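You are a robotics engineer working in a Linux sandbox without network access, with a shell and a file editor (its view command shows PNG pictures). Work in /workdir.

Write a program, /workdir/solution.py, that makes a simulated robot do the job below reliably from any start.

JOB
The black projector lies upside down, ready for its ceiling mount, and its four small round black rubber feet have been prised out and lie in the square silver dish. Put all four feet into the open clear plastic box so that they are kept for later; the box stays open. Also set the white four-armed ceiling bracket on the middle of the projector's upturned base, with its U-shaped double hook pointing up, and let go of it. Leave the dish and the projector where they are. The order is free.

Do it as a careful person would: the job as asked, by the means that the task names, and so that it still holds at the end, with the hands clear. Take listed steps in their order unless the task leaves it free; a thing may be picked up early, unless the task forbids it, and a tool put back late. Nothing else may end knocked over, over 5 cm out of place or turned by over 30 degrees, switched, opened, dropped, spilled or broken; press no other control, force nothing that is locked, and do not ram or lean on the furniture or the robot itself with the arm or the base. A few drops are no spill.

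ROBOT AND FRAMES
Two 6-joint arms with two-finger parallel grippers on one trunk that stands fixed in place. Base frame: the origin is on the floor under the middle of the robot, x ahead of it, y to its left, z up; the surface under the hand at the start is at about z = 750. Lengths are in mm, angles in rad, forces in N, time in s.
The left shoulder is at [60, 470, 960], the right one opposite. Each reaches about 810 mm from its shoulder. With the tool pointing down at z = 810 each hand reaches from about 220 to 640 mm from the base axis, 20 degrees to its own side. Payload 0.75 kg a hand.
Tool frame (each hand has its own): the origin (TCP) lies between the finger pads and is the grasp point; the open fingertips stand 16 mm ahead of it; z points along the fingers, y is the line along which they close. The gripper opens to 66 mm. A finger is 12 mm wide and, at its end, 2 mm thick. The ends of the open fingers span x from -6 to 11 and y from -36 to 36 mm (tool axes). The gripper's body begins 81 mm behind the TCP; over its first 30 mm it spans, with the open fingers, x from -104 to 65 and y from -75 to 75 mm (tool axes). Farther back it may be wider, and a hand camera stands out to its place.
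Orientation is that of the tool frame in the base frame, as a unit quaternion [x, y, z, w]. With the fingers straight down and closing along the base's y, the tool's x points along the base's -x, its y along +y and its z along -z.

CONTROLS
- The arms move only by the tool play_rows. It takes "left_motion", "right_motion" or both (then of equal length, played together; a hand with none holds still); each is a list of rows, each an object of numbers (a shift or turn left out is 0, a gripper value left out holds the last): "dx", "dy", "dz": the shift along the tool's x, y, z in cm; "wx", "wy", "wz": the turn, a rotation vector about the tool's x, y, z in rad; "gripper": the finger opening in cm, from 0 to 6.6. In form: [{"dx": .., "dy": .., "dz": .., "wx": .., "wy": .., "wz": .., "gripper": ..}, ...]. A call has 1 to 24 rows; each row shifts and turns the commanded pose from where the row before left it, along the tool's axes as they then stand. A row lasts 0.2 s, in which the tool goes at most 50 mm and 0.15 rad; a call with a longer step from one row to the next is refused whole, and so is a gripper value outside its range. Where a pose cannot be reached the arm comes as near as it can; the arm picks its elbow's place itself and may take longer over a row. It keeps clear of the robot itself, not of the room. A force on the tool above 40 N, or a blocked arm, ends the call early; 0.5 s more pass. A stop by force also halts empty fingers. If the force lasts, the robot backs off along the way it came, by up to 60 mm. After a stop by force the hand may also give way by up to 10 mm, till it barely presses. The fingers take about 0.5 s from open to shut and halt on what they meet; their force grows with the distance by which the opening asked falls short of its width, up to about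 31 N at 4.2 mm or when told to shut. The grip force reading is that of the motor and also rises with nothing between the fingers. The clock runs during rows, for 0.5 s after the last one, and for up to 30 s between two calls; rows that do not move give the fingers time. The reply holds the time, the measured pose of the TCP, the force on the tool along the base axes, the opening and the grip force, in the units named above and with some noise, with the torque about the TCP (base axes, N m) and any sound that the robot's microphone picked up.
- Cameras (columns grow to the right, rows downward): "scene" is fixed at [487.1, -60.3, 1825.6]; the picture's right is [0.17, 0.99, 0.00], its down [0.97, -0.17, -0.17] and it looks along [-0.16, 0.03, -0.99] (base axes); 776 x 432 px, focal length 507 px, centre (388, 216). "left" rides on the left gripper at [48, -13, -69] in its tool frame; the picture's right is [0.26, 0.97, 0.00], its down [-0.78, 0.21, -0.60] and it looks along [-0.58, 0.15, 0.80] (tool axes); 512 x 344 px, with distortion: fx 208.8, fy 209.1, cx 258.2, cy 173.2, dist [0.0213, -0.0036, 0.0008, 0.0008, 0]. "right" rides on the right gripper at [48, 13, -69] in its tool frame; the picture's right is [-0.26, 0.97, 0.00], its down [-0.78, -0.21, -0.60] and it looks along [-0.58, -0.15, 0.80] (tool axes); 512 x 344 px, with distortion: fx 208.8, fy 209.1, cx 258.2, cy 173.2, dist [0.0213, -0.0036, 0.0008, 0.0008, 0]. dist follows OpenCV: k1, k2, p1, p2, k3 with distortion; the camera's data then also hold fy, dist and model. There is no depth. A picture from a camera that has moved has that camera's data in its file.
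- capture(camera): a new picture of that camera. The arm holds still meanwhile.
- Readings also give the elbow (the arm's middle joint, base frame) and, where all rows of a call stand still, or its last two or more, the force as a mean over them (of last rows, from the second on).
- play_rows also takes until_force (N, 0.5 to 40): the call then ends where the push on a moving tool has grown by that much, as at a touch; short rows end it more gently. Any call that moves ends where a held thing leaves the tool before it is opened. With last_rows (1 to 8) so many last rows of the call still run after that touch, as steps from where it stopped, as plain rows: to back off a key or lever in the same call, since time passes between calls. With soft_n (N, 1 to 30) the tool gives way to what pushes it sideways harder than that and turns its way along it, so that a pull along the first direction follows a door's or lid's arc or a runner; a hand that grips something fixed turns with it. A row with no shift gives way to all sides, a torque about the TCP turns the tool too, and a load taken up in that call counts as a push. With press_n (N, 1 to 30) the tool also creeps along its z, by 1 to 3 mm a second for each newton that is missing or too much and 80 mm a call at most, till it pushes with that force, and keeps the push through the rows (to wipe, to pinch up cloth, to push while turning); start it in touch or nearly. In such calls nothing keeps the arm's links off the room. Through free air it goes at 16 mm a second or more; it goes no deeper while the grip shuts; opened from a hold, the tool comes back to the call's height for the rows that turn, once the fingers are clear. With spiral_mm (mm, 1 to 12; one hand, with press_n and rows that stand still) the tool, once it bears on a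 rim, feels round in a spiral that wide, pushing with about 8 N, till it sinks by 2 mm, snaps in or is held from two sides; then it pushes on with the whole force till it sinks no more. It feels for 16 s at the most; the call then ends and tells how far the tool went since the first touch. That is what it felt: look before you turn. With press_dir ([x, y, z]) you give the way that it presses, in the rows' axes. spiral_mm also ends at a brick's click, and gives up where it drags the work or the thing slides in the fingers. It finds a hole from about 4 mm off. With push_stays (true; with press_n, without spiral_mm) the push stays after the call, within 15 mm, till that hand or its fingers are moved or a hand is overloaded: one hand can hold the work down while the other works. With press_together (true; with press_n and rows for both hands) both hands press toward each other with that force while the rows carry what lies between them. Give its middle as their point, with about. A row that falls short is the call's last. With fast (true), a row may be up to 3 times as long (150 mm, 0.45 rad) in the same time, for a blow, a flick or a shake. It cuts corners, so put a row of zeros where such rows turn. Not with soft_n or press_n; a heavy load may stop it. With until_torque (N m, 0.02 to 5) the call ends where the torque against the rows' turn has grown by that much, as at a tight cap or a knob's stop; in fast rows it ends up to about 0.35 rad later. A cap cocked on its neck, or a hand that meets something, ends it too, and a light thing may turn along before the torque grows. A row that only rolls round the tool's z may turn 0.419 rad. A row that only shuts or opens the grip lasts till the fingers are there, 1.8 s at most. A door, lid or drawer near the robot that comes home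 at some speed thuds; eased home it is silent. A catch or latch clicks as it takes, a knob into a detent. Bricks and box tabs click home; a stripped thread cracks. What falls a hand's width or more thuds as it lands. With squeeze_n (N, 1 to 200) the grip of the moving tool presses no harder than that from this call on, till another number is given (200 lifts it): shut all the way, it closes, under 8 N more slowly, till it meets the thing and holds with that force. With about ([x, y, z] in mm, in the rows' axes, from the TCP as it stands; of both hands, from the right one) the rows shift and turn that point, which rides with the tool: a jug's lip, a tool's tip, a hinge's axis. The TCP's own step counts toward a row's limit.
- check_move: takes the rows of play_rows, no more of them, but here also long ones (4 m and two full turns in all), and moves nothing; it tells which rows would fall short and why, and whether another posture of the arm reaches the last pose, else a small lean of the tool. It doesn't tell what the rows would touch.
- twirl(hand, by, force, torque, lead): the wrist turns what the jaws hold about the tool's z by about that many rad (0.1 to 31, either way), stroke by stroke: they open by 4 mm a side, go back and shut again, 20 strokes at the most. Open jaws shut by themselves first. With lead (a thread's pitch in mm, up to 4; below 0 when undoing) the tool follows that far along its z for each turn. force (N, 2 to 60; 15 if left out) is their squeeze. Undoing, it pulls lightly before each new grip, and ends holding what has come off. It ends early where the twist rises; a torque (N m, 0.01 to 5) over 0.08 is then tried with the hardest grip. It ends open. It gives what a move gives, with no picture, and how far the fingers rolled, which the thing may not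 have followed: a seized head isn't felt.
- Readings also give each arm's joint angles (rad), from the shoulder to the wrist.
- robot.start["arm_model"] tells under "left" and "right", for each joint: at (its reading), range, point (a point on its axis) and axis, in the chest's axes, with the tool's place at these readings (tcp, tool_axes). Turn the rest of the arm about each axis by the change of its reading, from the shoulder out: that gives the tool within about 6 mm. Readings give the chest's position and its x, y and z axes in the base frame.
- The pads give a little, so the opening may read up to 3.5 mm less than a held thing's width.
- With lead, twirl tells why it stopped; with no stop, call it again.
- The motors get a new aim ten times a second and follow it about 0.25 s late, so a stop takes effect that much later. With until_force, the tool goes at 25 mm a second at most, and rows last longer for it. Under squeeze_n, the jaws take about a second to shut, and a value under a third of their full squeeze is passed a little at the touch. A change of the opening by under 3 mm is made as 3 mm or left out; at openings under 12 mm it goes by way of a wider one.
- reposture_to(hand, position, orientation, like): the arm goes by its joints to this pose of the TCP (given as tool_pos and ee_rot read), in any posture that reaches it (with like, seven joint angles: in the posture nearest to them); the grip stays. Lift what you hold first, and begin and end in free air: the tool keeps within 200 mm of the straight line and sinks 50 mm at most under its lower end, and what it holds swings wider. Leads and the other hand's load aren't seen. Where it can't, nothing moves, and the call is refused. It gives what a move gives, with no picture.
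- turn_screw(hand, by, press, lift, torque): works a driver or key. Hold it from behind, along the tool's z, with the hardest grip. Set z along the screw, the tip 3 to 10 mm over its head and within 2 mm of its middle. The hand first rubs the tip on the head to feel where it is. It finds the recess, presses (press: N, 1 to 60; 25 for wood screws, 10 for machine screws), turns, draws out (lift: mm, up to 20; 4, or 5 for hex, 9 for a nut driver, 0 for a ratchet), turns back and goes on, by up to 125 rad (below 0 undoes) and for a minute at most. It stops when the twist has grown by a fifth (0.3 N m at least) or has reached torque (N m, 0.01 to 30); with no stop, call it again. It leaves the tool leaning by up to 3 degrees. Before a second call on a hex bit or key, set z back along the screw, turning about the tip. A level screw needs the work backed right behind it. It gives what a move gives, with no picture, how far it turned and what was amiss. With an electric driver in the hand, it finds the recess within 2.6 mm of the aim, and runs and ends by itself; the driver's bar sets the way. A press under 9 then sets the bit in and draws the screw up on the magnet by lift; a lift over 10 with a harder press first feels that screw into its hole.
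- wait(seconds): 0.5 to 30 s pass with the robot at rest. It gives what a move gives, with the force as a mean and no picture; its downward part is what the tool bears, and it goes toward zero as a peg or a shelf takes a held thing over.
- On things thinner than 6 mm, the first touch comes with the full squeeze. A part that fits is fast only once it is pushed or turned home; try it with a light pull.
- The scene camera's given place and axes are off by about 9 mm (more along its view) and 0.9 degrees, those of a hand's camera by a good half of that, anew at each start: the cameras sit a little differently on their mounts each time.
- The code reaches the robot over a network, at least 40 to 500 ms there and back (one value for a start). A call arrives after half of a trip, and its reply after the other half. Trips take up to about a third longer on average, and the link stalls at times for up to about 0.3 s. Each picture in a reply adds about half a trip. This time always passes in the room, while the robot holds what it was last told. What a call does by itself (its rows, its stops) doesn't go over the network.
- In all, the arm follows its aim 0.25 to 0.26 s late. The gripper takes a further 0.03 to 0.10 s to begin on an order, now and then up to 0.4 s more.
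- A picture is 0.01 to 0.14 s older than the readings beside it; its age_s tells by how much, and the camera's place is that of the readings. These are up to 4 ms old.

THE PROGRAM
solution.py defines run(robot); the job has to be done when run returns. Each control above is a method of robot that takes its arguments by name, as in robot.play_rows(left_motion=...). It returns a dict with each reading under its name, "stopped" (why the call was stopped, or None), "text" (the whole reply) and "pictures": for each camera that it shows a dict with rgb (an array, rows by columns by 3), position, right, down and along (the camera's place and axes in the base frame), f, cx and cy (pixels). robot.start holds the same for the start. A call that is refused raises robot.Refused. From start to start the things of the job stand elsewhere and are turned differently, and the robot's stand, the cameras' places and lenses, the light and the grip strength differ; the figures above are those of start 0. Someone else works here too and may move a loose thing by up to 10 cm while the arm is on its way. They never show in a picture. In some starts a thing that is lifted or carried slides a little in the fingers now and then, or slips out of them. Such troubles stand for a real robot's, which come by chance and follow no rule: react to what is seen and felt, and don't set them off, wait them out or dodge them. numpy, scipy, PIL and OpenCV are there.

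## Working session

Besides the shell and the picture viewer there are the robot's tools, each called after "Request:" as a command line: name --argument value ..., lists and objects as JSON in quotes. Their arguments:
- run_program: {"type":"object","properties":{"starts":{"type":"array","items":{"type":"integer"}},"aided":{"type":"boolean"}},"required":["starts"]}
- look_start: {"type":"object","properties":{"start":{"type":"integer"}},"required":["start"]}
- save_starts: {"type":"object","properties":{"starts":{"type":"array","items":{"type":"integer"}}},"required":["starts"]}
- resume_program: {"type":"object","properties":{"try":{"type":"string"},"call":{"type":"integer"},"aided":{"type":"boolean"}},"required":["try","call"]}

Start 0 reads:
t: 0.0
left_tool_pos: [352.9, 28.3, 994.4]
left_ee_rot: [0.001, 1.0, 0.006, -0.003]
left_ft_force: [0.0, -0.6, -0.3]
left_wrist_torque: [0.0, 0.0, 0.0]
left_grip_width: 65.9
left_gripper_force: 0.1
left_joint angles: [0.984, 0.682, 0.0, 0.759, 0.0, 1.716, 0.983]
left_elbow: [190.1, 274.0, 1155.0]
right_tool_pos: [389.2, -368.2, 1090.0]
right_ee_rot: [-0.001, 1.0, -0.002, -0.004]
right_ft_force: [1.0, 1.2, 0.6]
right_wrist_torque: [0.04, 0.02, 0.01]
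right_grip_width: 65.9
right_gripper_force: 0.0
right_joint angles: [0.3, -0.04, 0.0, 1.518, 0.0, 1.672, 0.297]
right_elbow: [104.9, -456.0, 1262.1]
chest position: [-0.1, 0.1, 960.1]
chest axes: [[1.0, -0.0002, 0.0], [0.0002, 1.0, 0.0], [0.0, 0.0, 1.0]]
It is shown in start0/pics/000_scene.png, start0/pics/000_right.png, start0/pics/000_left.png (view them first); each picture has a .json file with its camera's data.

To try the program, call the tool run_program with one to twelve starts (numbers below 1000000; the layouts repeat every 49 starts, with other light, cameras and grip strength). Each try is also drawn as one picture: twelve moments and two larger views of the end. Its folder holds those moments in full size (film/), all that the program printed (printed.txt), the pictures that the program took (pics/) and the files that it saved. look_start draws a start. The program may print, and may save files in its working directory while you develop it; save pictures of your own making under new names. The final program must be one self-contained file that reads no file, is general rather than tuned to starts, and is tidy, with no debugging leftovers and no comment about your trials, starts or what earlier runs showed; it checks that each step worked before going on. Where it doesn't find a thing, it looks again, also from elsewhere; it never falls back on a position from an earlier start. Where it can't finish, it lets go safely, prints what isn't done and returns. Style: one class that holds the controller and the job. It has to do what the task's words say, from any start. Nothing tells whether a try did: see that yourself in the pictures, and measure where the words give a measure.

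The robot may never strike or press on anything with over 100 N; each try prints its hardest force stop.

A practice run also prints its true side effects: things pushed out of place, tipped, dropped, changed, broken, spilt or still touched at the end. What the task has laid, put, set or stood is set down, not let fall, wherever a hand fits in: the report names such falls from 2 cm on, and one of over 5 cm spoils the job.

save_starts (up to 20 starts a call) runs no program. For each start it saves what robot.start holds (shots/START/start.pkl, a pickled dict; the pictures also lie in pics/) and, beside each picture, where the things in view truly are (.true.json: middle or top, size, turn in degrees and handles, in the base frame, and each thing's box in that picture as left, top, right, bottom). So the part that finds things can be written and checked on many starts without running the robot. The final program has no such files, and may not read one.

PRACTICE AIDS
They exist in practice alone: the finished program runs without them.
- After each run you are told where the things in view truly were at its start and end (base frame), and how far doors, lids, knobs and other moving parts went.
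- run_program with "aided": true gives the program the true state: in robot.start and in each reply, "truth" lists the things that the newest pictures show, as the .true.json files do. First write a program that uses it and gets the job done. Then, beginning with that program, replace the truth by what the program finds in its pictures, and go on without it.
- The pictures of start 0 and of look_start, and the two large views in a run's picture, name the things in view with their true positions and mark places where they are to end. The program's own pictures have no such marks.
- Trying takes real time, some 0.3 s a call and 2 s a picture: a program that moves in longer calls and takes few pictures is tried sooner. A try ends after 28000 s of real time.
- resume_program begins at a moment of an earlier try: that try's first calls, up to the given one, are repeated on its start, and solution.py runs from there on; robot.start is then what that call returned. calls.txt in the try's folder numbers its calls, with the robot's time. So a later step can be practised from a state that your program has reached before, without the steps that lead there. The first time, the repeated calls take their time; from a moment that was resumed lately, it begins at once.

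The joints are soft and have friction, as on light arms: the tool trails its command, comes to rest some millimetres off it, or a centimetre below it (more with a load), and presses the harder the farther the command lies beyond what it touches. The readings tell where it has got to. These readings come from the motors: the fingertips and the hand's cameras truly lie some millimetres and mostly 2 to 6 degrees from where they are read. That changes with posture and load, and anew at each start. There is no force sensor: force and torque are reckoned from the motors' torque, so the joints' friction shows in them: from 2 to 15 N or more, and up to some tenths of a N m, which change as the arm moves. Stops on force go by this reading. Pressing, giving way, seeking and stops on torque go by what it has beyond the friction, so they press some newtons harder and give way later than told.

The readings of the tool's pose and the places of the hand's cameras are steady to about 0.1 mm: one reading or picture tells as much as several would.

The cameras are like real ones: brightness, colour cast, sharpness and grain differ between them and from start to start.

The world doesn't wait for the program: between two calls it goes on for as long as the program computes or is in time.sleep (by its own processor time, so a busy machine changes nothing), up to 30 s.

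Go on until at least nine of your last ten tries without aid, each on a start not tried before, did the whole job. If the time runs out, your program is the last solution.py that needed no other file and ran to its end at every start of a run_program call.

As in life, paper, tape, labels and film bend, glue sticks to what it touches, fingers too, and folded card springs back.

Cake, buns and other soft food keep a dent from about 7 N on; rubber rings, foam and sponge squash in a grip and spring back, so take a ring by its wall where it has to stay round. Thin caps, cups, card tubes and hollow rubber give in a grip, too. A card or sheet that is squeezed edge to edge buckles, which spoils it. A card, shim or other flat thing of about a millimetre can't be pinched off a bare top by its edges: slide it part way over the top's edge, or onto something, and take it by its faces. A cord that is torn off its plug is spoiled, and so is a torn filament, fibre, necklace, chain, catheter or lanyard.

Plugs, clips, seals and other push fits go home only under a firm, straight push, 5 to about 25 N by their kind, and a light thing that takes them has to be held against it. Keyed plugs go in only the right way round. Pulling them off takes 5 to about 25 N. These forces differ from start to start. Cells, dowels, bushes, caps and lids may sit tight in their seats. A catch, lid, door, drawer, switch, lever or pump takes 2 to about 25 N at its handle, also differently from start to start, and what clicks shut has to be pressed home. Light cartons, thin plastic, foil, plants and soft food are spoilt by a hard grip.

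```bash
cd /workdir; ls -laR . | head -50; cat start0/pics/*.json; nproc; free -g; python3 -c "import cv2, numpy, scipy; print(cv2.__version__, numpy.__version__, scipy.__version__)"
```

```text
.:
total 16
drwxr-xr-x  4 agent agent 4096 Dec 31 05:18 .
drwxr-xr-x 22 root  root  4096 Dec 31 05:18 ..
drwxr-xr-x  2 agent agent 4096 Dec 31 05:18 pics
drwxr-xr-x  3 agent agent 4096 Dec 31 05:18 start0

./pics:
total 8
drwxr-xr-x 2 agent agent 4096 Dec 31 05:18 .
drwxr-xr-x 4 agent agent 4096 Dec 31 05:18 ..

./start0:
total 12
drwxr-xr-x 3 agent agent 4096 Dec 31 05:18 .
drwxr-xr-x 4 agent agent 4096 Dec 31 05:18 ..
drwxr-xr-x 2 agent agent 4096 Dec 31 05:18 pics

./start0/pics:
total 1044
drwxr-xr-x 2 agent agent   4096 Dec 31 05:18 .
drwxr-xr-x 3 agent agent   4096 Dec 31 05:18 ..
-rw-r--r-- 1 agent agent    272 Jan  1  1970 000_left.json
-rw-r--r-- 1 agent agent 281397 Jan  1  1970 000_left.png
-rw-r--r-- 1 agent agent    277 Jan  1  1970 000_right.json
-rw-r--r-- 1 agent agent 277666 Jan  1  1970 000_right.png
-rw-r--r-- 1 agent agent    193 Jan  1  1970 000_scene.json
-rw-r--r-- 1 agent agent 486126 Jan  1  1970 000_scene.png
{"position": [305.5, 15.2, 1063.5], "right": [-0.2552, 0.9668, 0.0128], "down": [0.7797, 0.198, 0.5939], "along": [0.5717, 0.1616, -0.8045], "f": 208.8, "cx": 258.2, "cy": 173.2, "fy": 209.1, "dist": [0.0213, -0.0036, 0.0008, 0.0008, 0], "model": "radial", "age_s": 0.047}{"position": [341.1, -354.9, 1159.0], "right": [0.2529, 0.9675, -0.0049], "down": [0.7806, -0.2011, 0.5918], "along": [0.5715, -0.1535, -0.8061], "f": 208.8, "cx": 258.2, "cy": 173.2, "fy": 209.1, "dist": [0.0213, -0.0036, 0.0008, 0.0008, 0], "model": "radial", "age_s": 0.027}{"position": [487.1, -60.3, 1825.6], "right": [0.1694, 0.9856, 0.0], "down": [0.9718, -0.167, -0.1665], "along":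 [-0.1641, 0.0282, -0.986], "f": 507.2, "cx": 388.0, "cy": 216.0, "age_s": 0.044}2
               total        used        free      shared  buff/cache   available
Mem:               3           0           3           0           0           3
Swap:              0           0           0
4.12.0 2.3.5 1.16.1
```

View /workdir/start0/pics/000_scene.png

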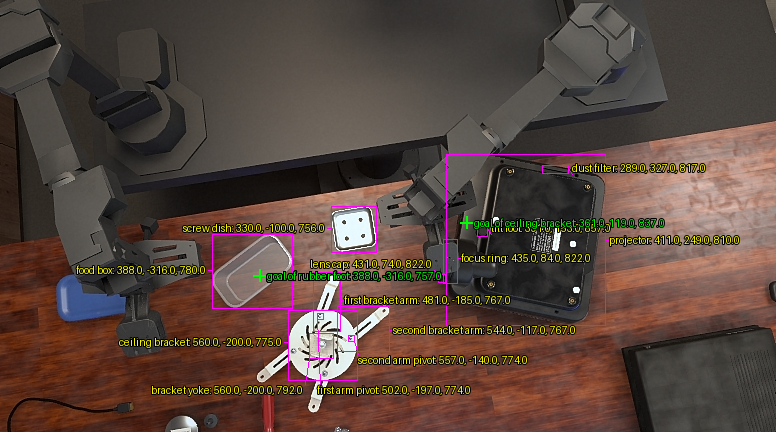

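View /workdir/start0/pics/000_right.png

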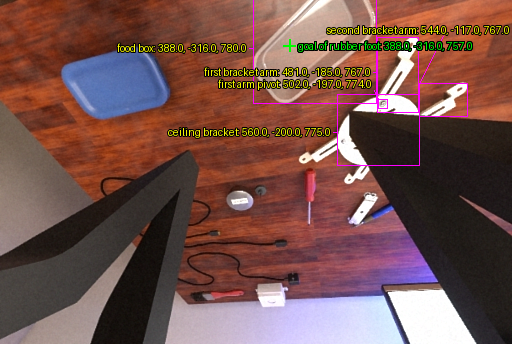

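View /workdir/start0/pics/000_left.png

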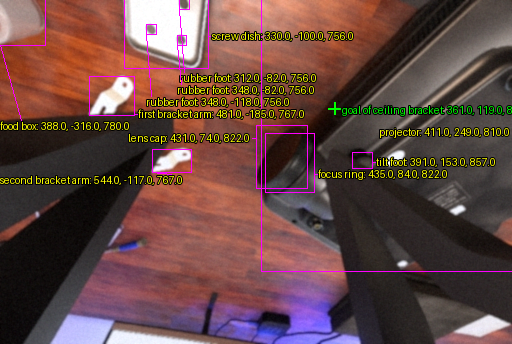

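Request:
save_starts --starts '[0,1,2,3,4,5,6,7,8,9,10,11,12,13,14,15,16,17,18,19]'

```text
shots/0: start.pkl, pics/000_scene.true.json, pics/000_right.true.json, pics/000_left.true.json
shots/1: start.pkl, pics/000_scene.true.json, pics/000_right.true.json, pics/000_left.true.json
shots/2: start.pkl, pics/000_scene.true.json, pics/000_right.true.json, pics/000_left.true.json
shots/3: start.pkl, pics/000_scene.true.json, pics/000_right.true.json, pics/000_left.true.json
shots/4: start.pkl, pics/000_scene.true.json, pics/000_right.true.json, pics/000_left.true.json
shots/5: start.pkl, pics/000_scene.true.json, pics/000_right.true.json, pics/000_left.true.json
shots/6: start.pkl, pics/000_scene.true.json, pics/000_right.true.json, pics/000_left.true.json
shots/7: start.pkl, pics/000_scene.true.json, pics/000_right.true.json, pics/000_left.true.json
shots/8: start.pkl, pics/000_scene.true.json, pics/000_right.true.json, pics/000_left.true.json
shots/9: start.pkl, pics/000_scene.true.json, pics/000_right.true.json, pics/000_left.true.json
shots/10: start.pkl, pics/000_scene.true.json, pics/000_right.true.json, pics/000_left.true.json
shots/11: start.pkl, pics/000_scene.true.json, pics/000_right.true.json, pics/000_left.true.json
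shots/12: start.pkl, pics/000_scene.true.json, pics/000_right.true.json, pics/000_left.true.json
shots/13: start.pkl, pics/000_scene.true.json, pics/000_right.true.json, pics/000_left.true.json
shots/14: start.pkl, pics/000_scene.true.json, pics/000_right.true.json, pics/000_left.true.json
shots/15: start.pkl, pics/000_scene.true.json, pics/000_right.true.json, pics/000_left.true.json
shots/16: start.pkl, pics/000_scene.true.json, pics/000_right.true.json, pics/000_left.true.json
shots/17: start.pkl, pics/000_scene.true.json, pics/000_right.true.json, pics/000_left.true.json
shots/18: start.pkl, pics/000_scene.true.json, pics/000_right.true.json, pics/000_left.true.json
shots/19: start.pkl, pics/000_scene.true.json, pics/000_right.true.json, pics/000_left.true.json
```

```bash
cd /workdir; ls shots/0 shots/0/pics; cat shots/0/pics/000_scene.true.json; echo; cat shots/0/pics/000_left.true.json; echo; python3 -c "
import pickle
s=pickle.load(open('shots/0/start.pkl','rb'))
for k,v in s.items():
    if k=='pictures':
        for c,p in v.items(): print(c,{a:(b if a!='rgb' else b.shape) for a,b in p.items()})
    else: print(k,':',v)
"
```

```text
shots/0:
pics
start.pkl

shots/0/pics:
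000_left.json
000_left.png
000_left.true.json
000_right.json
000_right.png
000_right.true.json
000_scene.json
000_scene.png
000_scene.true.json
{"time_s": 0.0, "things": [{"name": "rubber foot", "centre": [312.0, -82.0, 756.0], "size": [10.0, 10.0, 5.0], "yaw": -90.0, "tilt": 0, "foot_top_z": [754.0, 759.0]}, {"name": "food box", "centre": [388.0, -316.0, 780.0], "size": [162.0, 90.0, 61.0], "yaw": 119.0, "tilt": 0, "foot_top_z": [750.0, 811.0], "box": [212, 234, 292, 308]}, {"name": "rubber foot", "centre": [348.0, -82.0, 756.0], "size": [10.0, 10.0, 5.0], "yaw": -90.0, "tilt": 0, "foot_top_z": [754.0, 759.0]}, {"name": "rubber foot", "centre": [348.0, -118.0, 756.0], "size": [10.0, 10.0, 5.0], "yaw": -90.0, "tilt": 0, "foot_top_z": [754.0, 759.0]}, {"name": "ceiling bracket", "centre": [560.0, -200.0, 775.0], "size": [141.0, 141.0, 3.0], "yaw": -90.0, "tilt": 0, "foot_top_z": [774.0, 776.0], "box": [288, 310, 357, 380]}, {"name": "projector", "centre": [411.0, 249.0, 810.0], "size": [320.0, 281.0, 120.0], "yaw": -21.0, "tilt": 0, "foot_top_z": [750.0, 870.0], "box": [446, 154, 605, 325]}, {"name": "screw dish", "centre": [330.0, -100.0, 756.0], "size": [90.0, 90.0, 12.0], "yaw": -90.0, "tilt": 0, "foot_top_z": [750.0, 762.0], "box": [331, 206, 376, 252]}, {"name": "tilt foot", "centre": [391.0, 153.0, 857.0], "size": [18.0, 18.0, 18.0], "yaw": -21.0, "tilt": 0, "foot_top_z": [848.0, 866.0], "box": [477, 227, 487, 236]}, {"name": "lens cap", "centre": [431.0, 74.0, 822.0], "size": [90.0, 90.0, 8.0], "yaw": -21.0, "tilt": 90, "foot_top_z": [777.0, 867.0], "box": [438, 274, 445, 282]}, {"name": "focus ring", "centre": [435.0, 84.0, 822.0], "handles": [[435.0, 84.0, 822.0]], "moves": "turns", "axis": [-0.36, -0.93, 0.0], "pivot": [437.0, 90.0, 822.0], "now": 20.0, "shut_open":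 [0.0, 120.0], "box": [443, 239, 457, 283]}, {"name": "second bracket arm", "centre": [544.0, -117.0, 767.0], "handles": [[534.0, -98.0, 770.0]], "moves": "slides", "axis": [-0.49, 0.87, 0.0], "now": -0.0, "shut_open": [-48.0, 22.0], "box": [337, 306, 389, 351]}, {"name": "first bracket arm", "centre": [481.0, -185.0, 767.0], "handles": [[462.0, -175.0, 770.0]], "moves": "slides", "axis": [-0.88, 0.48, 0.0], "now": 0.0, "shut_open": [-46.0, 24.0], "box": [313, 272, 340, 331]}, {"name": "second arm pivot", "centre": [557.0, -140.0, 774.0], "handles": [[534.0, -98.0, 770.0]], "moves": "turns", "axis": [0.0, 0.0, 1.0], "pivot": [557.0, -140.0, 750.0], "now": 0.0, "shut_open": [-60.0, 40.0], "box": [348, 335, 354, 341]}, {"name": "first arm pivot", "centre": [502.0, -197.0, 774.0], "handles": [[462.0, -175.0, 770.0]], "moves": "turns", "axis": [0.0, 0.0, 1.0], "pivot": [502.0, -197.0, 750.0], "now": 0.0, "shut_open": [-60.0, 40.0], "box": [317, 313, 323, 319]}, {"name": "dust filter", "centre": [289.0, 327.0, 817.0], "size": [7.0, 51.0, 74.0], "yaw": -21.0, "tilt": 0, "foot_top_z": [780.0, 855.0], "handles": [[289.0, 327.0, 852.0]], "box": [542, 165, 568, 173]}, {"name": "bracket yoke", "centre": [560.0, -200.0, 792.0], "handles": [[560.0, -200.0, 811.0]], "moves": "turns", "axis": [0.0, 0.0, 1.0], "pivot": [560.0, -200.0, 776.0], "now": 0.0, "shut_open": [0.0, 360.0], "box": [309, 333, 333, 358]}]}
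{"time_s": 0.0, "things": [{"name": "rubber foot", "centre": [312.0, -82.0, 756.0], "size": [10.0, 10.0, 5.0], "yaw": -90.0, "tilt": 0, "foot_top_z": [754.0, 759.0], "box": [179, -1, 189, 9]}, {"name": "food box", "centre": [388.0, -316.0, 780.0], "size": [162.0, 90.0, 61.0], "yaw": 119.0, "tilt": 0, "foot_top_z": [750.0, 811.0], "box": [-2, -2, 45, 45]}, {"name": "rubber foot", "centre": [348.0, -82.0, 756.0], "size": [10.0, 10.0, 5.0], "yaw": -90.0, "tilt": 0, "foot_top_z": [754.0, 759.0], "box": [177, 35, 186, 45]}, {"name": "rubber foot", "centre": [348.0, -118.0, 756.0], "size": [10.0, 10.0, 5.0], "yaw": -90.0, "tilt": 0, "foot_top_z": [754.0, 759.0], "box": [146, 24, 156, 34]}, {"name": "ceiling bracket", "centre": [560.0, -200.0, 775.0], "size": [141.0, 141.0, 3.0], "yaw": -90.0, "tilt": 0, "foot_top_z": [774.0, 776.0]}, {"name": "projector", "centre": [411.0, 249.0, 810.0], "size": [320.0, 281.0, 120.0], "yaw": -21.0, "tilt": 0, "foot_top_z": [750.0, 870.0], "box": [261, -3, 520, 271]}, {"name": "screw dish", "centre": [330.0, -100.0, 756.0], "size": [90.0, 90.0, 12.0], "yaw": -90.0, "tilt": 0, "foot_top_z": [750.0, 762.0], "box": [124, -1, 208, 68]}, {"name": "tilt foot", "centre": [391.0, 153.0, 857.0], "size": [18.0, 18.0, 18.0], "yaw": -21.0, "tilt": 0, "foot_top_z": [848.0, 866.0], "box": [352, 152, 372, 168]}, {"name": "lens cap", "centre": [431.0, 74.0, 822.0], "size": [90.0, 90.0, 8.0], "yaw": -21.0, "tilt": 90, "foot_top_z": [777.0, 867.0], "box": [256, 125, 307, 188]}, {"name": "focus ring", "centre": [435.0, 84.0, 822.0], "handles": [[435.0, 84.0, 822.0]], "moves": "turns", "axis": [-0.36, -0.93, 0.0], "pivot": [437.0, 90.0, 822.0], "now": 20.0, "shut_open": [0.0, 120.0], "box": [265, 133, 314, 192]}, {"name": "second bracket arm", "centre": [544.0, -117.0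, 767.0], "handles": [[534.0, -98.0, 770.0]], "moves": "slides", "axis": [-0.49, 0.87, 0.0], "now": -0.0, "shut_open": [-48.0, 22.0], "box": [152, 149, 191, 172]}, {"name": "first bracket arm", "centre": [481.0, -185.0, 767.0], "handles": [[462.0, -175.0, 770.0]], "moves": "slides", "axis": [-0.88, 0.48, 0.0], "now": 0.0, "shut_open": [-46.0, 24.0], "box": [89, 76, 134, 115]}, {"name": "second arm pivot", "centre": [557.0, -140.0, 774.0], "handles": [[534.0, -98.0, 770.0]], "moves": "turns", "axis": [0.0, 0.0, 1.0], "pivot": [557.0, -140.0, 750.0], "now": 0.0, "shut_open": [-60.0, 40.0]}, {"name": "first arm pivot", "centre": [502.0, -197.0, 774.0], "handles": [[462.0, -175.0, 770.0]], "moves": "turns", "axis": [0.0, 0.0, 1.0], "pivot": [502.0, -197.0, 750.0], "now": 0.0, "shut_open": [-60.0, 40.0]}, {"name": "dust filter", "centre": [289.0, 327.0, 817.0], "size": [7.0, 51.0, 74.0], "yaw": -21.0, "tilt": 0, "foot_top_z": [780.0, 855.0], "handles": [[289.0, 327.0, 852.0]]}, {"name": "bracket yoke", "centre": [560.0, -200.0, 792.0], "handles": [[560.0, -200.0, 811.0]], "moves": "turns", "axis": [0.0, 0.0, 1.0], "pivot": [560.0, -200.0, 776.0], "now": 0.0, "shut_open": [0.0, 360.0]}]}
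stopped : None
text : t: 0.0
left_tool_pos: [352.9, 28.3, 994.4]
left_ee_rot: [0.001, 1.0, 0.006, -0.003]
left_ft_force: [0.0, -0.6, -0.3]
left_wrist_torque: [0.0, 0.0, 0.0]
left_grip_width: 65.9
left_gripper_force: 0.1
left_joint angles: [0.984, 0.682, 0.0, 0.759, 0.0, 1.716, 0.983]
left_elbow: [190.1, 274.0, 1155.0]
right_tool_pos: [389.2, -368.2, 1090.0]
right_ee_rot: [-0.001, 1.0, -0.002, -0.004]
right_ft_force: [1.0, 1.2, 0.6]
right_wrist_torque: [0.04, 0.02, 0.01]
right_grip_width: 65.9
right_gripper_force: 0.0
right_joint angles: [0.3, -0.04, 0.0, 1.518, 0.0, 1.672, 0.297]
right_elbow: [104.9, -456.0, 1262.1]
chest position: [-0.1, 0.1, 960.1]
chest axes: [[1.0, -0.0002, 0.0], [0.0002, 1.0, 0.0], [0.0, 0.0, 1.0]]
t : 0.0
left_tool_pos : [352.9, 28.3, 994.4]
left_ee_rot : [0.001, 1.0, 0.006, -0.003]
left_ft_force : [0.0, -0.6, -0.3]
left_wrist_torque : [0.0, 0.0, 0.0]
left_grip_width : 65.9
left_gripper_force : 0.1
left_joint angles : [0.984, 0.682, 0.0, 0.759, 0.0, 1.716, 0.983]
left_elbow : [190.1, 274.0, 1155.0]
right_tool_pos : [389.2, -368.2, 1090.0]
right_ee_rot : [-0.001, 1.0, -0.002, -0.004]
right_ft_force : [1.0, 1.2, 0.6]
right_wrist_torque : [0.04, 0.02, 0.01]
right_grip_width : 65.9
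right_gripper_force : 0.0
right_joint angles : [0.3, -0.04, 0.0, 1.518, 0.0, 1.672, 0.297]
right_elbow : [104.9, -456.0, 1262.1]
chest position : [-0.1, 0.1, 960.1]
chest axes : [[1.0, -0.0002, 0.0], [0.0002, 1.0, 0.0], [0.0, 0.0, 1.0]]
scene {'position': array([ 487.1,  -60.3, 1825.6]), 'right': array([0.1694, 0.9856, 0.    ]), 'down': array([ 0.9718, -0.167 , -0.1665]), 'along': array([-0.1641,  0.0282, -0.986 ]), 'f': 507.2, 'cx': 388.0, 'cy': 216.0, 'age_s': 0.044, 'rgb': (432, 776, 3)}
right {'position': array([ 341.1, -354.9, 1159. ]), 'right': array([ 0.2529,  0.9675, -0.0049]), 'down': array([ 0.7806, -0.2011,  0.5918]), 'along': array([ 0.5715, -0.1535, -0.8061]), 'f': 208.8, 'cx': 258.2, 'cy': 173.2, 'fy': 209.1, 'dist': array([ 0.0213, -0.0036,  0.0008,  0.0008,  0.    ]), 'model': 'radial', 'age_s': 0.027, 'rgb': (344, 512, 3)}
left {'position': array([ 305.5,   15.2, 1063.5]), 'right': array([-0.2552,  0.9668,  0.0128]), 'down': array([0.7797, 0.198 , 0.5939]), 'along': array([ 0.5717,  0.1616, -0.8045]), 'f': 208.8, 'cx': 258.2, 'cy': 173.2, 'fy': 209.1, 'dist': array([ 0.0213, -0.0036,  0.0008,  0.0008,  0.    ]), 'model': 'radial', 'age_s': 0.047, 'rgb': (344, 512, 3)}
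arm_model : {'left': {'at': [0.98506, 0.6826, 0.0, 0.75835, 0.00017, 1.71548, 0.98332], 'range': [[-3.05433, 3.05433], [-1.81514, 1.22173], [0.0, 0.0], [0.03491, 3.10669], [-3.05433, 3.05433], [-1.8326, 2.19911], [-3.05433, 3.05433]], 'point': [[60.0, 470.0, -48.1], [60.0, 470.0, 0.0], [60.0, 470.0, 0.0], [190.2, 273.8, 195.2], [299.8, 108.6, 221.1], [354.6, 25.9, 234.1], [353.7, 27.2, 129.4]], 'axis': [[0.0, 0.0, -1.0], [0.8333, 0.5528, 0.0], [0.0, 0.0, 0.0], [0.8333, 0.5528, 0.0], [-0.5482, 0.8263, -0.1295], [0.8333, 0.5528, -0.0002], [0.0083, -0.0122, 0.9999]], 'slides': [False, False, False, False, False, False, False], 'tcp': [353.0, 28.4, 34.4], 'tool_axes': [[-1.0, 0.0009, 0.0075], [0.001, 0.9999, 0.0122], [-0.0075, 0.0122, -0.9999]]}, 'right': {'at': [0.29985, -0.03962, 0.0, 1.51913, 0.00017, 1.67168, 0.29636], 'range': [[-3.05433, 3.05433], [-1.81514, 1.22173], [0.0, 0.0], [0.03491, 3.10669], [-3.05433, 3.05433], [-1.8326, 2.19911], [-3.05433, 3.05433]], 'point': [[60.0, -470.0, -48.0], [60.0, -470.0, 0.0], [60.0, -470.0, 0.0], [105.5, -455.9, 302.1], [295.8, -397.1, 320.4], [390.9, -367.7, 329.5], [390.0, -368.0, 224.8]], 'axis': [[0.0, 0.0, 1.0], [-0.2953, 0.9554, 0.0], [0.0, 0.0, 0.0], [-0.2953, 0.9554, 0.0], [0.9514, 0.2941, 0.0912], [-0.2953, 0.9554, 0.0001], [-0.0091, -0.0027, -1.0]], 'slides': [False, False, False, False, False, False, False], 'tcp': [389.2, -368.2, 129.8], 'tool_axes': [[-1.0, -0.0026, 0.0083], [-0.0026, 1.0, -0.0026], [-0.0083, -0.0027, -1.0]]}}
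```

Request:
save_starts --starts '[20,21,22,23,24,25,26,27,28,29,30,31,32,33,34]'

```text
shots/20: start.pkl, pics/000_scene.true.json, pics/000_right.true.json, pics/000_left.true.json
shots/21: start.pkl, pics/000_scene.true.json, pics/000_right.true.json, pics/000_left.true.json
shots/22: start.pkl, pics/000_scene.true.json, pics/000_right.true.json, pics/000_left.true.json
shots/23: start.pkl, pics/000_scene.true.json, pics/000_right.true.json, pics/000_left.true.json
shots/24: start.pkl, pics/000_scene.true.json, pics/000_right.true.json, pics/000_left.true.json
shots/25: start.pkl, pics/000_scene.true.json, pics/000_right.true.json, pics/000_left.true.json
shots/26: start.pkl, pics/000_scene.true.json, pics/000_right.true.json, pics/000_left.true.json
shots/27: start.pkl, pics/000_scene.true.json, pics/000_right.true.json, pics/000_left.true.json
shots/28: start.pkl, pics/000_scene.true.json, pics/000_right.true.json, pics/000_left.true.json
shots/29: start.pkl, pics/000_scene.true.json, pics/000_right.true.json, pics/000_left.true.json
shots/30: start.pkl, pics/000_scene.true.json, pics/000_right.true.json, pics/000_left.true.json
shots/31: start.pkl, pics/000_scene.true.json, pics/000_right.true.json, pics/000_left.true.json
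shots/32: start.pkl, pics/000_scene.true.json, pics/000_right.true.json, pics/000_left.true.json
shots/33: start.pkl, pics/000_scene.true.json, pics/000_right.true.json, pics/000_left.true.json
shots/34: start.pkl, pics/000_scene.true.json, pics/000_right.true.json, pics/000_left.true.json
```

```bash
cd /workdir; mkdir -p dev; cat > dev/tab.py <<'E'
import json,pickle,glob,sys,os
for s in sorted(int(x) for x in os.listdir('shots')):
    T=json.load(open(f'shots/{s}/pics/000_scene.true.json'))['things']
    st=pickle.load(open(f'shots/{s}/start.pkl','rb'))
    d={}
    for t in T: d.setdefault(t['name'],[]).append(t)
    o=f'{s:2d} '
    for n in ['screw dish','food box','ceiling bracket','projector']:
        if n in d:
            t=d[n][0]; o+=f"{n[:4]} {[int(x) for x in t['centre']]} {[int(x) for x in t['size']]} {t['yaw']:.0f} | "
        else: o+=n+' ??? '
    print(o)
    print('     feet',[(t['centre'],t['size'][::2],t['tilt']) for t in d.get('rubber foot',[])])
    print('     ',st['left_tool_pos'],st['right_tool_pos'],st['pictures']['scene']['position'],st['pictures']['scene']['f'],st['chest position'], d.get('bracket yoke',[{}])[0].get('now'))
E
python3 dev/tab.py
```

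```text
 0 scre [330, -100, 756] [90, 90, 12] -90 | food [388, -316, 780] [162, 90, 61] 119 | ceil [560, -200, 775] [141, 141, 3] -90 | proj [411, 249, 810] [320, 281, 120] -21 | 
     feet [([312.0, -82.0, 756.0], [10.0, 5.0], 0), ([348.0, -82.0, 756.0], [10.0, 5.0], 0), ([348.0, -118.0, 756.0], [10.0, 5.0], 0)]
      [352.9, 28.3, 994.4] [389.2, -368.2, 1090.0] [ 487.1  -60.3 1825.6] 507.2 [-0.1, 0.1, 960.1] 0.0
 1 scre [330, -50, 756] [90, 90, 12] -90 | food [325, -286, 780] [162, 90, 61] 138 | ceil [560, -150, 775] [141, 141, 3] -90 | proj [414, 295, 810] [320, 281, 120] -9 | 
     feet [([312.0, -32.0, 756.0], [10.0, 5.0], 0), ([312.0, -68.0, 756.0], [10.0, 5.0], 0), ([348.0, -32.0, 756.0], [10.0, 5.0], 0), ([348.0, -68.0, 756.0], [10.0, 5.0], 0)]
      [287.3, 40.6, 1056.6] [353.6, -223.5, 1017.9] [ 155.9 -103.1 1797.1] 433.0 [-0.0, 0.2, 959.9] 0.0
 2 scre [330, -50, 756] [90, 90, 12] -90 | food [346, -342, 780] [162, 90, 61] -49 | ceil [560, -150, 775] [141, 141, 3] -90 | proj [407, 294, 810] [320, 281, 120] -52 | 
     feet [([312.0, -32.0, 756.0], [10.0, 5.0], 0), ([312.0, -68.0, 756.0], [10.0, 5.0], 0), ([348.0, -32.0, 756.0], [10.0, 5.0], 0), ([348.0, -68.0, 756.0], [10.0, 5.0], 0)]
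      [284.3, 57.5, 1068.4] [381.7, -254.3, 1041.9] [ 654.2 -308.6 2146.7] 556.9 [0.2, -0.0, 960.1] 0.0
 3 scre [330, 0, 756] [90, 90, 12] -90 | food [358, -150, 780] [162, 90, 61] 170 | ceil [560, -100, 775] [141, 141, 3] -90 | proj [400, 356, 810] [320, 281, 120] -56 | 
     feet [([312.0, 18.0, 756.0], [10.0, 5.0], 0), ([312.0, -18.0, 756.0], [10.0, 5.0], 0), ([348.0, 18.0, 756.0], [10.0, 5.0], 0), ([348.0, -18.0, 756.0], [10.0, 5.0], 0)]
      [315.1, 162.1, 1047.2] [317.7, -157.4, 1086.5] [ 519.7  144.3 1857.5] 499.5 [0.1, -0.1, 959.9] 0.0
 4 scre [330, 0, 756] [90, 90, 12] -90 | food [307, -223, 780] [162, 90, 61] 163 | ceil [560, -100, 775] [141, 141, 3] -90 | proj [340, 236, 810] [320, 281, 120] -90 | 
     feet [([312.0, 18.0, 756.0], [10.0, 5.0], 0), ([312.0, -18.0, 756.0], [10.0, 5.0], 0), ([348.0, 18.0, 756.0], [10.0, 5.0], 0), ([348.0, -18.0, 756.0], [10.0, 5.0], 0)]
      [341.3, 95.1, 1047.2] [396.0, -470.0, 1037.0] [ -38.9  107.7 1772.6] 417.8 [-0.1, -0.1, 960.1] None
 5 scre [330, -100, 756] [90, 90, 12] -90 | food [359, -262, 780] [162, 90, 61] -53 | ceil [560, -200, 775] [141, 141, 3] -90 | proj [395, 276, 810] [320, 281, 120] -73 | 
     feet [([312.0, -82.0, 756.0], [10.0, 5.0], 0), ([312.0, -118.0, 756.0], [10.0, 5.0], 0), ([348.0, -82.0, 756.0], [10.0, 5.0], 0), ([348.0, -118.0, 756.0], [10.0, 5.0], 0)]
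      [285.4, 50.9, 1044.0] [402.8, -322.2, 1073.0] [ 463.5  -17.6 2206.2] 567.1 [-0.1, -0.2, 960.0] 0.0
 6 scre [330, -50, 756] [90, 90, 12] -90 | food [301, -346, 780] [162, 90, 61] -108 | ceil [560, -150, 775] [141, 141, 3] -90 | proj [419, 410, 810] [320, 281, 120] -49 | 
     feet [([348.0, -32.0, 756.0], [10.0, 5.0], 0), ([348.0, -68.0, 756.0], [10.0, 5.0], 0)]
      [346.7, 71.2, 1026.8] [356.6, -219.3, 1073.9] [ 128.    33.3 1913.2] 342.9 [0.1, -0.0, 959.9] 0.0
 7 scre [330, -100, 756] [90, 90, 12] -90 | food [363, -330, 780] [162, 90, 61] -28 | ceil [560, -200, 775] [141, 141, 3] -90 | proj [512, 182, 810] [320, 281, 120] -37 | 
     feet [([312.0, -82.0, 756.0], [10.0, 5.0], 0), ([312.0, -118.0, 756.0], [10.0, 5.0], 0), ([348.0, -82.0, 756.0], [10.0, 5.0], 0), ([348.0, -118.0, 756.0], [10.0, 5.0], 0)]
      [349.0, 60.9, 1018.6] [336.0, -249.7, 1113.5] [ 506.8  115.7 2151.7] 593.5 [-0.0, 0.1, 959.9] None
 8 scre [330, -50, 756] [90, 90, 12] -90 | food [329, -345, 780] [162, 90, 61] 132 | ceil [560, -150, 775] [141, 141, 3] -90 | proj [409, 244, 810] [320, 281, 120] -87 | 
     feet [([312.0, -32.0, 756.0], [10.0, 5.0], 0), ([312.0, -68.0, 756.0], [10.0, 5.0], 0), ([348.0, -32.0, 756.0], [10.0, 5.0], 0), ([348.0, -68.0, 756.0], [10.0, 5.0], 0)]
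      [343.1, 88.1, 995.3] [394.9, -276.2, 1057.6] [ 382.2   95.  1831.9] 488.7 [0.1, 0.1, 959.7] 0.0
 9 scre [280, -50, 756] [90, 90, 12] -90 | food [258, -309, 780] [162, 90, 61] -111 | ceil [510, -150, 775] [141, 141, 3] -90 | proj [409, 294, 810] [320, 281, 120] -81 | 
     feet [([298.0, -32.0, 756.0], [10.0, 5.0], 0), ([298.0, -68.0, 756.0], [10.0, 5.0], 0)]
      [279.3, 78.8, 1056.2] [420.7, -290.3, 1033.7] [ 333.3  -17.8 1843.7] 445.3 [-0.1, 0.0, 960.1] 0.0
10 scre [330, 0, 756] [90, 90, 12] -90 | food [345, -316, 780] [162, 90, 61] 52 | ceil [560, -100, 775] [141, 141, 3] -90 | proj [392, 343, 810] [320, 281, 120] -37 | 
     feet [([312.0, 18.0, 756.0], [10.0, 5.0], 0), ([312.0, -18.0, 756.0], [10.0, 5.0], 0), ([348.0, 18.0, 756.0], [10.0, 5.0], 0), ([348.0, -18.0, 756.0], [10.0, 5.0], 0)]
      [332.6, 121.2, 996.0] [358.3, -216.3, 1033.3] [  35.2   63.1 1847.9] 561.0 [-0.0, -0.1, 959.9] 0.0
11 scre [380, -50, 756] [90, 90, 12] -90 | food [405, -279, 780] [162, 90, 61] -141 | ceil [610, -150, 775] [141, 141, 3] -90 | proj [485, 276, 810] [320, 281, 120] -62 | 
     feet [([362.0, -32.0, 756.0], [10.0, 5.0], 0), ([362.0, -68.0, 756.0], [10.0, 5.0], 0), ([398.0, -32.0, 756.0], [10.0, 5.0], 0), ([398.0, -68.0, 756.0], [10.0, 5.0], 0)]
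      [339.6, 100.2, 995.3] [294.9, -196.4, 1114.5] [ 704.6  245.4 1767.9] 478.7 [0.1, 0.0, 959.9] None
12 scre [330, -50, 756] [90, 90, 12] -90 | food [389, -231, 780] [162, 90, 61] 65 | ceil [560, -150, 775] [141, 141, 3] -90 | proj [480, 218, 810] [320, 281, 120] -115 | 
     feet [([312.0, -32.0, 756.0], [10.0, 5.0], 0), ([312.0, -68.0, 756.0], [10.0, 5.0], 0), ([348.0, -32.0, 756.0], [10.0, 5.0], 0), ([348.0, -68.0, 756.0], [10.0, 5.0], 0)]
      [337.7, 107.3, 1032.6] [317.8, -156.7, 1041.4] [ 582.9   22.1 1771.4] 481.4 [0.1, -0.1, 959.9] 0.0
13 scre [380, -50, 756] [90, 90, 12] -90 | food [442, -295, 780] [162, 90, 61] 179 | ceil [610, -150, 775] [141, 141, 3] -90 | proj [474, 257, 810] [320, 281, 120] -7 | 
     feet [([362.0, -32.0, 756.0], [10.0, 5.0], 0), ([362.0, -68.0, 756.0], [10.0, 5.0], 0), ([398.0, -32.0, 756.0], [10.0, 5.0], 0), ([398.0, -68.0, 756.0], [10.0, 5.0], 0)]
      [346.6, 72.2, 995.4] [327.5, -260.6, 1110.6] [ 847.   203.2 2059.9] 593.5 [0.1, 0.1, 959.9] 0.0
14 scre [380, -50, 756] [90, 90, 12] -90 | food [393, -367, 780] [162, 90, 61] 111 | ceil [610, -150, 775] [141, 141, 3] -90 | proj [472, 264, 810] [320, 281, 120] -47 | 
     feet [([362.0, -32.0, 756.0], [10.0, 5.0], 0), ([362.0, -68.0, 756.0], [10.0, 5.0], 0), ([398.0, -32.0, 756.0], [10.0, 5.0], 0), ([398.0, -68.0, 756.0], [10.0, 5.0], 0)]
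      [341.3, 92.6, 1027.8] [307.4, -175.9, 1099.9] [ 815.9 -115.2 2154.9] 593.5 [0.1, -0.1, 959.8] None
15 scre [330, 0, 756] [90, 90, 12] -90 | food [369, -156, 780] [162, 90, 61] 129 | ceil [560, -100, 775] [141, 141, 3] -90 | proj [446, 361, 810] [320, 281, 120] -61 | 
     feet [([312.0, 18.0, 756.0], [10.0, 5.0], 0), ([312.0, -18.0, 756.0], [10.0, 5.0], 0), ([348.0, 18.0, 756.0], [10.0, 5.0], 0), ([348.0, -18.0, 756.0], [10.0, 5.0], 0)]
      [333.9, 118.0, 996.4] [319.5, -152.7, 1046.3] [ 316.1   82.1 1846.2] 398.8 [0.0, 0.1, 959.9] 0.0
16 scre [330, -50, 756] [90, 90, 12] -90 | food [342, -258, 780] [162, 90, 61] 25 | ceil [560, -150, 775] [141, 141, 3] -90 | proj [423, 371, 810] [320, 281, 120] -50 | 
     feet [([312.0, -32.0, 756.0], [10.0, 5.0], 0), ([312.0, -68.0, 756.0], [10.0, 5.0], 0), ([348.0, -32.0, 756.0], [10.0, 5.0], 0), ([348.0, -68.0, 756.0], [10.0, 5.0], 0)]
      [346.3, 73.9, 994.9] [313.2, -165.2, 1041.9] [ 698.2  189.6 1801.8] 490.4 [0.1, 0.1, 959.9] 0.0
17 scre [330, -50, 756] [90, 90, 12] -90 | food [360, -176, 780] [162, 90, 61] 5 | ceil [560, -150, 775] [141, 141, 3] -90 | proj [438, 233, 810] [320, 281, 120] -49 | 
     feet [([312.0, -32.0, 756.0], [10.0, 5.0], 0), ([312.0, -68.0, 756.0], [10.0, 5.0], 0), ([348.0, -32.0, 756.0], [10.0, 5.0], 0), ([348.0, -68.0, 756.0], [10.0, 5.0], 0)]
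      [346.5, 73.2, 1041.6] [314.3, -163.0, 1046.8] [  85.2  -11.4 1797.9] 593.5 [-0.0, -0.0, 960.0] 0.0
18 scre [330, 0, 756] [90, 90, 12] -90 | food [431, -279, 780] [162, 90, 61] -179 | ceil [560, -100, 775] [141, 141, 3] -90 | proj [451, 248, 810] [320, 281, 120] -103 | 
     feet [([312.0, 18.0, 756.0], [10.0, 5.0], 0), ([312.0, -18.0, 756.0], [10.0, 5.0], 0), ([348.0, 18.0, 756.0], [10.0, 5.0], 0), ([348.0, -18.0, 756.0], [10.0, 5.0], 0)]
      [266.2, 116.3, 1071.4] [271.3, -102.2, 1067.6] [ 541.  -210.6 1760.2] 393.1 [-0.0, 0.0, 960.0] 0.0
19 scre [330, 0, 756] [90, 90, 12] -90 | food [382, -177, 780] [162, 90, 61] 66 | ceil [560, -100, 775] [141, 141, 3] -90 | proj [386, 277, 810] [320, 281, 120] -88 | 
     feet [([348.0, -18.0, 756.0], [10.0, 5.0], 0)]
      [372.6, 190.7, 996.4] [369.9, -195.5, 1036.2] [ 572.4  191.8 1783. ] 572.1 [0.2, -0.1, 960.0] 0.0
20 scre [330, -50, 756] [90, 90, 12] -90 | food [365, -328, 780] [162, 90, 61] -69 | ceil [560, -150, 775] [141, 141, 3] -90 | proj [421, 249, 810] [320, 281, 120] -32 | 
     feet [([312.0, -32.0, 756.0], [10.0, 5.0], 0), ([312.0, -68.0, 756.0], [10.0, 5.0], 0), ([348.0, -32.0, 756.0], [10.0, 5.0], 0), ([348.0, -68.0, 756.0], [10.0, 5.0], 0)]
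      [348.3, 63.1, 995.5] [290.9, -203.3, 1113.0] [ 513.1   10.9 1837.2] 527.0 [-0.2, 0.0, 959.8] None
21 scre [330, 0, 756] [90, 90, 12] -90 | food [398, -246, 780] [162, 90, 61] -4 | ceil [560, -100, 775] [141, 141, 3] -90 | proj [377, 256, 810] [320, 281, 120] -101 | 
     feet [([312.0, 18.0, 756.0], [10.0, 5.0], 0), ([312.0, -18.0, 756.0], [10.0, 5.0], 0), ([348.0, 18.0, 756.0], [10.0, 5.0], 0), ([348.0, -18.0, 756.0], [10.0, 5.0], 0)]
      [322.8, 144.1, 996.2] [315.7, -160.8, 1100.4] [ 410.6  154.8 1813.5] 537.0 [-0.2, 0.1, 960.1] 0.0
22 scre [280, -100, 756] [90, 90, 12] -90 | food [282, -366, 780] [162, 90, 61] -86 | ceil [510, -200, 775] [141, 141, 3] -90 | proj [450, 243, 810] [320, 281, 120] -91 | 
     feet [([262.0, -82.0, 756.0], [10.0, 5.0], 0), ([262.0, -118.0, 756.0], [10.0, 5.0], 0), ([298.0, -82.0, 756.0], [10.0, 5.0], 0), ([298.0, -118.0, 756.0], [10.0, 5.0], 0)]
      [290.2, 7.9, 1057.5] [317.1, -272.6, 1113.7] [ 708.1 -229.3 2101. ] 593.5 [-0.0, 0.1, 960.0] 0.0
23 scre [330, -50, 756] [90, 90, 12] -90 | food [317, -318, 780] [162, 90, 61] -16 | ceil [560, -150, 775] [141, 141, 3] -90 | proj [417, 328, 810] [320, 281, 120] -61 | 
     feet [([312.0, -32.0, 756.0], [10.0, 5.0], 0), ([312.0, -68.0, 756.0], [10.0, 5.0], 0), ([348.0, -32.0, 756.0], [10.0, 5.0], 0), ([348.0, -68.0, 756.0], [10.0, 5.0], 0)]
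      [338.1, 105.6, 1043.2] [358.9, -214.8, 1028.0] [ 619.  -160.1 2167.4] 547.7 [0.0, -0.1, 960.0] 0.0
24 scre [380, -50, 756] [90, 90, 12] -90 | food [382, -281, 780] [162, 90, 61] -32 | ceil [610, -150, 775] [141, 141, 3] -90 | proj [517, 271, 810] [320, 281, 120] -93 | 
     feet [([362.0, -32.0, 756.0], [10.0, 5.0], 0), ([362.0, -68.0, 756.0], [10.0, 5.0], 0), ([398.0, -32.0, 756.0], [10.0, 5.0], 0), ([398.0, -68.0, 756.0], [10.0, 5.0], 0)]
      [282.6, 63.2, 1049.1] [296.1, -194.6, 1121.2] [ 643.6  131.5 1776. ] 452.3 [-0.1, -0.0, 959.9] None
25 scre [330, -50, 756] [90, 90, 12] -90 | food [335, -207, 780] [162, 90, 61] 83 | ceil [560, -150, 775] [141, 141, 3] -90 | proj [365, 468, 810] [320, 281, 120] 1 | 
     feet [([312.0, -32.0, 756.0], [10.0, 5.0], 0), ([312.0, -68.0, 756.0], [10.0, 5.0], 0), ([348.0, -32.0, 756.0], [10.0, 5.0], 0), ([348.0, -68.0, 756.0], [10.0, 5.0], 0)]
      [332.0, 123.0, 1041.6] [313.9, -163.9, 1051.2] [ 668.1   90.9 1831.8] 520.0 [-0.0, 0.2, 959.8] 0.0
26 scre [330, 0, 756] [90, 90, 12] -90 | food [388, -229, 780] [162, 90, 61] 118 | ceil [560, -100, 775] [141, 141, 3] -90 | proj [362, 425, 810] [320, 281, 120] 2 | 
     feet [([312.0, 18.0, 756.0], [10.0, 5.0], 0), ([312.0, -18.0, 756.0], [10.0, 5.0], 0), ([348.0, 18.0, 756.0], [10.0, 5.0], 0), ([348.0, -18.0, 756.0], [10.0, 5.0], 0)]
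      [264.4, 119.1, 1084.2] [316.8, -158.1, 1038.1] [ 461.6    2.8 2208. ] 593.5 [-0.1, -0.0, 960.1] 0.0
27 scre [330, 0, 756] [90, 90, 12] -90 | food [353, -169, 780] [162, 90, 61] -114 | ceil [560, -100, 775] [141, 141, 3] -90 | proj [438, 276, 810] [320, 281, 120] -78 | 
     feet [([312.0, 18.0, 756.0], [10.0, 5.0], 0), ([312.0, -18.0, 756.0], [10.0, 5.0], 0), ([348.0, 18.0, 756.0], [10.0, 5.0], 0), ([348.0, -18.0, 756.0], [10.0, 5.0], 0)]
      [272.1, 101.0, 1075.5] [335.1, -114.2, 1025.0] [ 578.3  -46.2 1772.3] 462.9 [0.1, 0.0, 959.9] 0.0
28 scre [330, 0, 756] [90, 90, 12] -90 | food [312, -230, 780] [162, 90, 61] 168 | ceil [560, -100, 775] [141, 141, 3] -90 | proj [507, 298, 810] [320, 281, 120] -110 | 
     feet [([312.0, 18.0, 756.0], [10.0, 5.0], 0), ([312.0, -18.0, 756.0], [10.0, 5.0], 0), ([348.0, 18.0, 756.0], [10.0, 5.0], 0), ([348.0, -18.0, 756.0], [10.0, 5.0], 0)]
      [328.5, 132.1, 996.6] [367.5, -198.7, 1031.6] [ 115.6  180.  1824. ] 538.9 [-0.1, 0.1, 960.0] 0.0
29 scre [330, -50, 756] [90, 90, 12] -90 | food [289, -365, 780] [162, 90, 61] -85 | ceil [560, -150, 775] [141, 141, 3] -90 | proj [470, 236, 810] [320, 281, 120] -115 | 
     feet [([312.0, -32.0, 756.0], [10.0, 5.0], 0), ([312.0, -68.0, 756.0], [10.0, 5.0], 0), ([348.0, -32.0, 756.0], [10.0, 5.0], 0), ([348.0, -68.0, 756.0], [10.0, 5.0], 0)]
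      [286.9, 44.5, 1058.7] [382.9, -267.7, 1016.9] [ 527.3 -299.4 1785.9] 451.9 [0.0, 0.0, 959.9] 0.0
30 scre [330, 0, 756] [90, 90, 12] -90 | food [356, -303, 780] [162, 90, 61] -23 | ceil [560, -100, 775] [141, 141, 3] -90 | proj [414, 406, 810] [320, 281, 120] -46 | 
     feet [([312.0, 18.0, 756.0], [10.0, 5.0], 0), ([312.0, -18.0, 756.0], [10.0, 5.0], 0), ([348.0, 18.0, 756.0], [10.0, 5.0], 0), ([348.0, -18.0, 756.0], [10.0, 5.0], 0)]
      [373.9, 187.4, 996.8] [331.6, -124.1, 1057.4] [ 788.8  264.8 2177.6] 593.5 [0.2, -0.2, 959.9] 0.0
31 scre [380, -100, 756] [90, 90, 12] -90 | food [368, -416, 780] [162, 90, 61] -166 | ceil [610, -200, 775] [141, 141, 3] -90 | proj [574, 207, 810] [320, 281, 120] -104 | 
     feet [([362.0, -82.0, 756.0], [10.0, 5.0], 0), ([362.0, -118.0, 756.0], [10.0, 5.0], 0), ([398.0, -82.0, 756.0], [10.0, 5.0], 0), ([398.0, -118.0, 756.0], [10.0, 5.0], 0)]
      [353.6, 21.8, 1023.2] [413.0, -301.1, 1043.4] [ 199.1  -47.  1814.9] 546.3 [0.2, 0.1, 960.2] 0.0
32 scre [330, 0, 756] [90, 90, 12] -90 | food [356, -250, 780] [162, 90, 61] -69 | ceil [560, -100, 775] [141, 141, 3] -90 | proj [415, 433, 810] [320, 281, 120] -40 | 
     feet [([312.0, 18.0, 756.0], [10.0, 5.0], 0), ([312.0, -18.0, 756.0], [10.0, 5.0], 0), ([348.0, 18.0, 756.0], [10.0, 5.0], 0), ([348.0, -18.0, 756.0], [10.0, 5.0], 0)]
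      [273.8, 96.2, 1070.5] [318.5, -154.3, 1025.7] [ 617.   -71.8 1839.3] 468.8 [-0.1, -0.0, 960.0] 0.0
33 scre [280, -50, 756] [90, 90, 12] -90 | food [303, -249, 780] [162, 90, 61] 163 | ceil [510, -150, 775] [141, 141, 3] -90 | proj [390, 310, 810] [320, 281, 120] -20 | 
     feet [([262.0, -32.0, 756.0], [10.0, 5.0], 0), ([262.0, -68.0, 756.0], [10.0, 5.0], 0), ([298.0, -32.0, 756.0], [10.0, 5.0], 0), ([298.0, -68.0, 756.0], [10.0, 5.0], 0)]
      [286.7, 44.0, 1060.5] [290.4, -202.2, 1103.3] [ 110.8   80.3 1817.1] 551.3 [-0.1, -0.0, 960.1] 0.0
34 scre [280, -100, 756] [90, 90, 12] -90 | food [317, -277, 780] [162, 90, 61] 61 | ceil [510, -200, 775] [141, 141, 3] -90 | proj [346, 334, 810] [320, 281, 120] 3 | 
     feet []
      [353.6, 6.7, 994.3] [395.6, -469.7, 1036.6] [ 240.9   64.2 1880.8] 517.3 [0.1, -0.0, 960.0] 0.0
```

```bash
cd /workdir; cat > dev/mont.py <<'E'
import sys,cv2,numpy as np
def mont(files,out,cols=2,scale=1.0,labels=None):
    ims=[cv2.imread(f) if isinstance(f,str) else f.copy() for f in files]
    h=max(i.shape[0] for i in ims); w=max(i.shape[1] for i in ims)
    rows=(len(ims)+cols-1)//cols
    M=np.zeros((rows*h,cols*w,3),np.uint8)
    for k,i in enumerate(ims):
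        if labels is not None: cv2.putText(i,str(labels[k]),(4,16),0,0.55,(0,255,255),1)
        M[k//cols*h:k//cols*h+i.shape[0],k%cols*w:k%cols*w+i.shape[1]]=i
    if scale!=1: M=cv2.resize(M,None,fx=scale,fy=scale,interpolation=cv2.INTER_CUBIC if scale>1 else cv2.INTER_AREA)
    cv2.imwrite(out,M)
if __name__=='__main__':
    mont(sys.argv[4:],sys.argv[1],int(sys.argv[2]),float(sys.argv[3]),[f[-28:] for f in sys.argv[4:]])
E
python3 dev/mont.py /tmp/m.png 2 1 shots/{0,1,2,3,4,5}/pics/000_scene.png; python3 dev/mont.py /tmp/m2.png 2 1 shots/{6,7,8,9,10,11}/pics/000_scene.png
```

```text
(no output)
```

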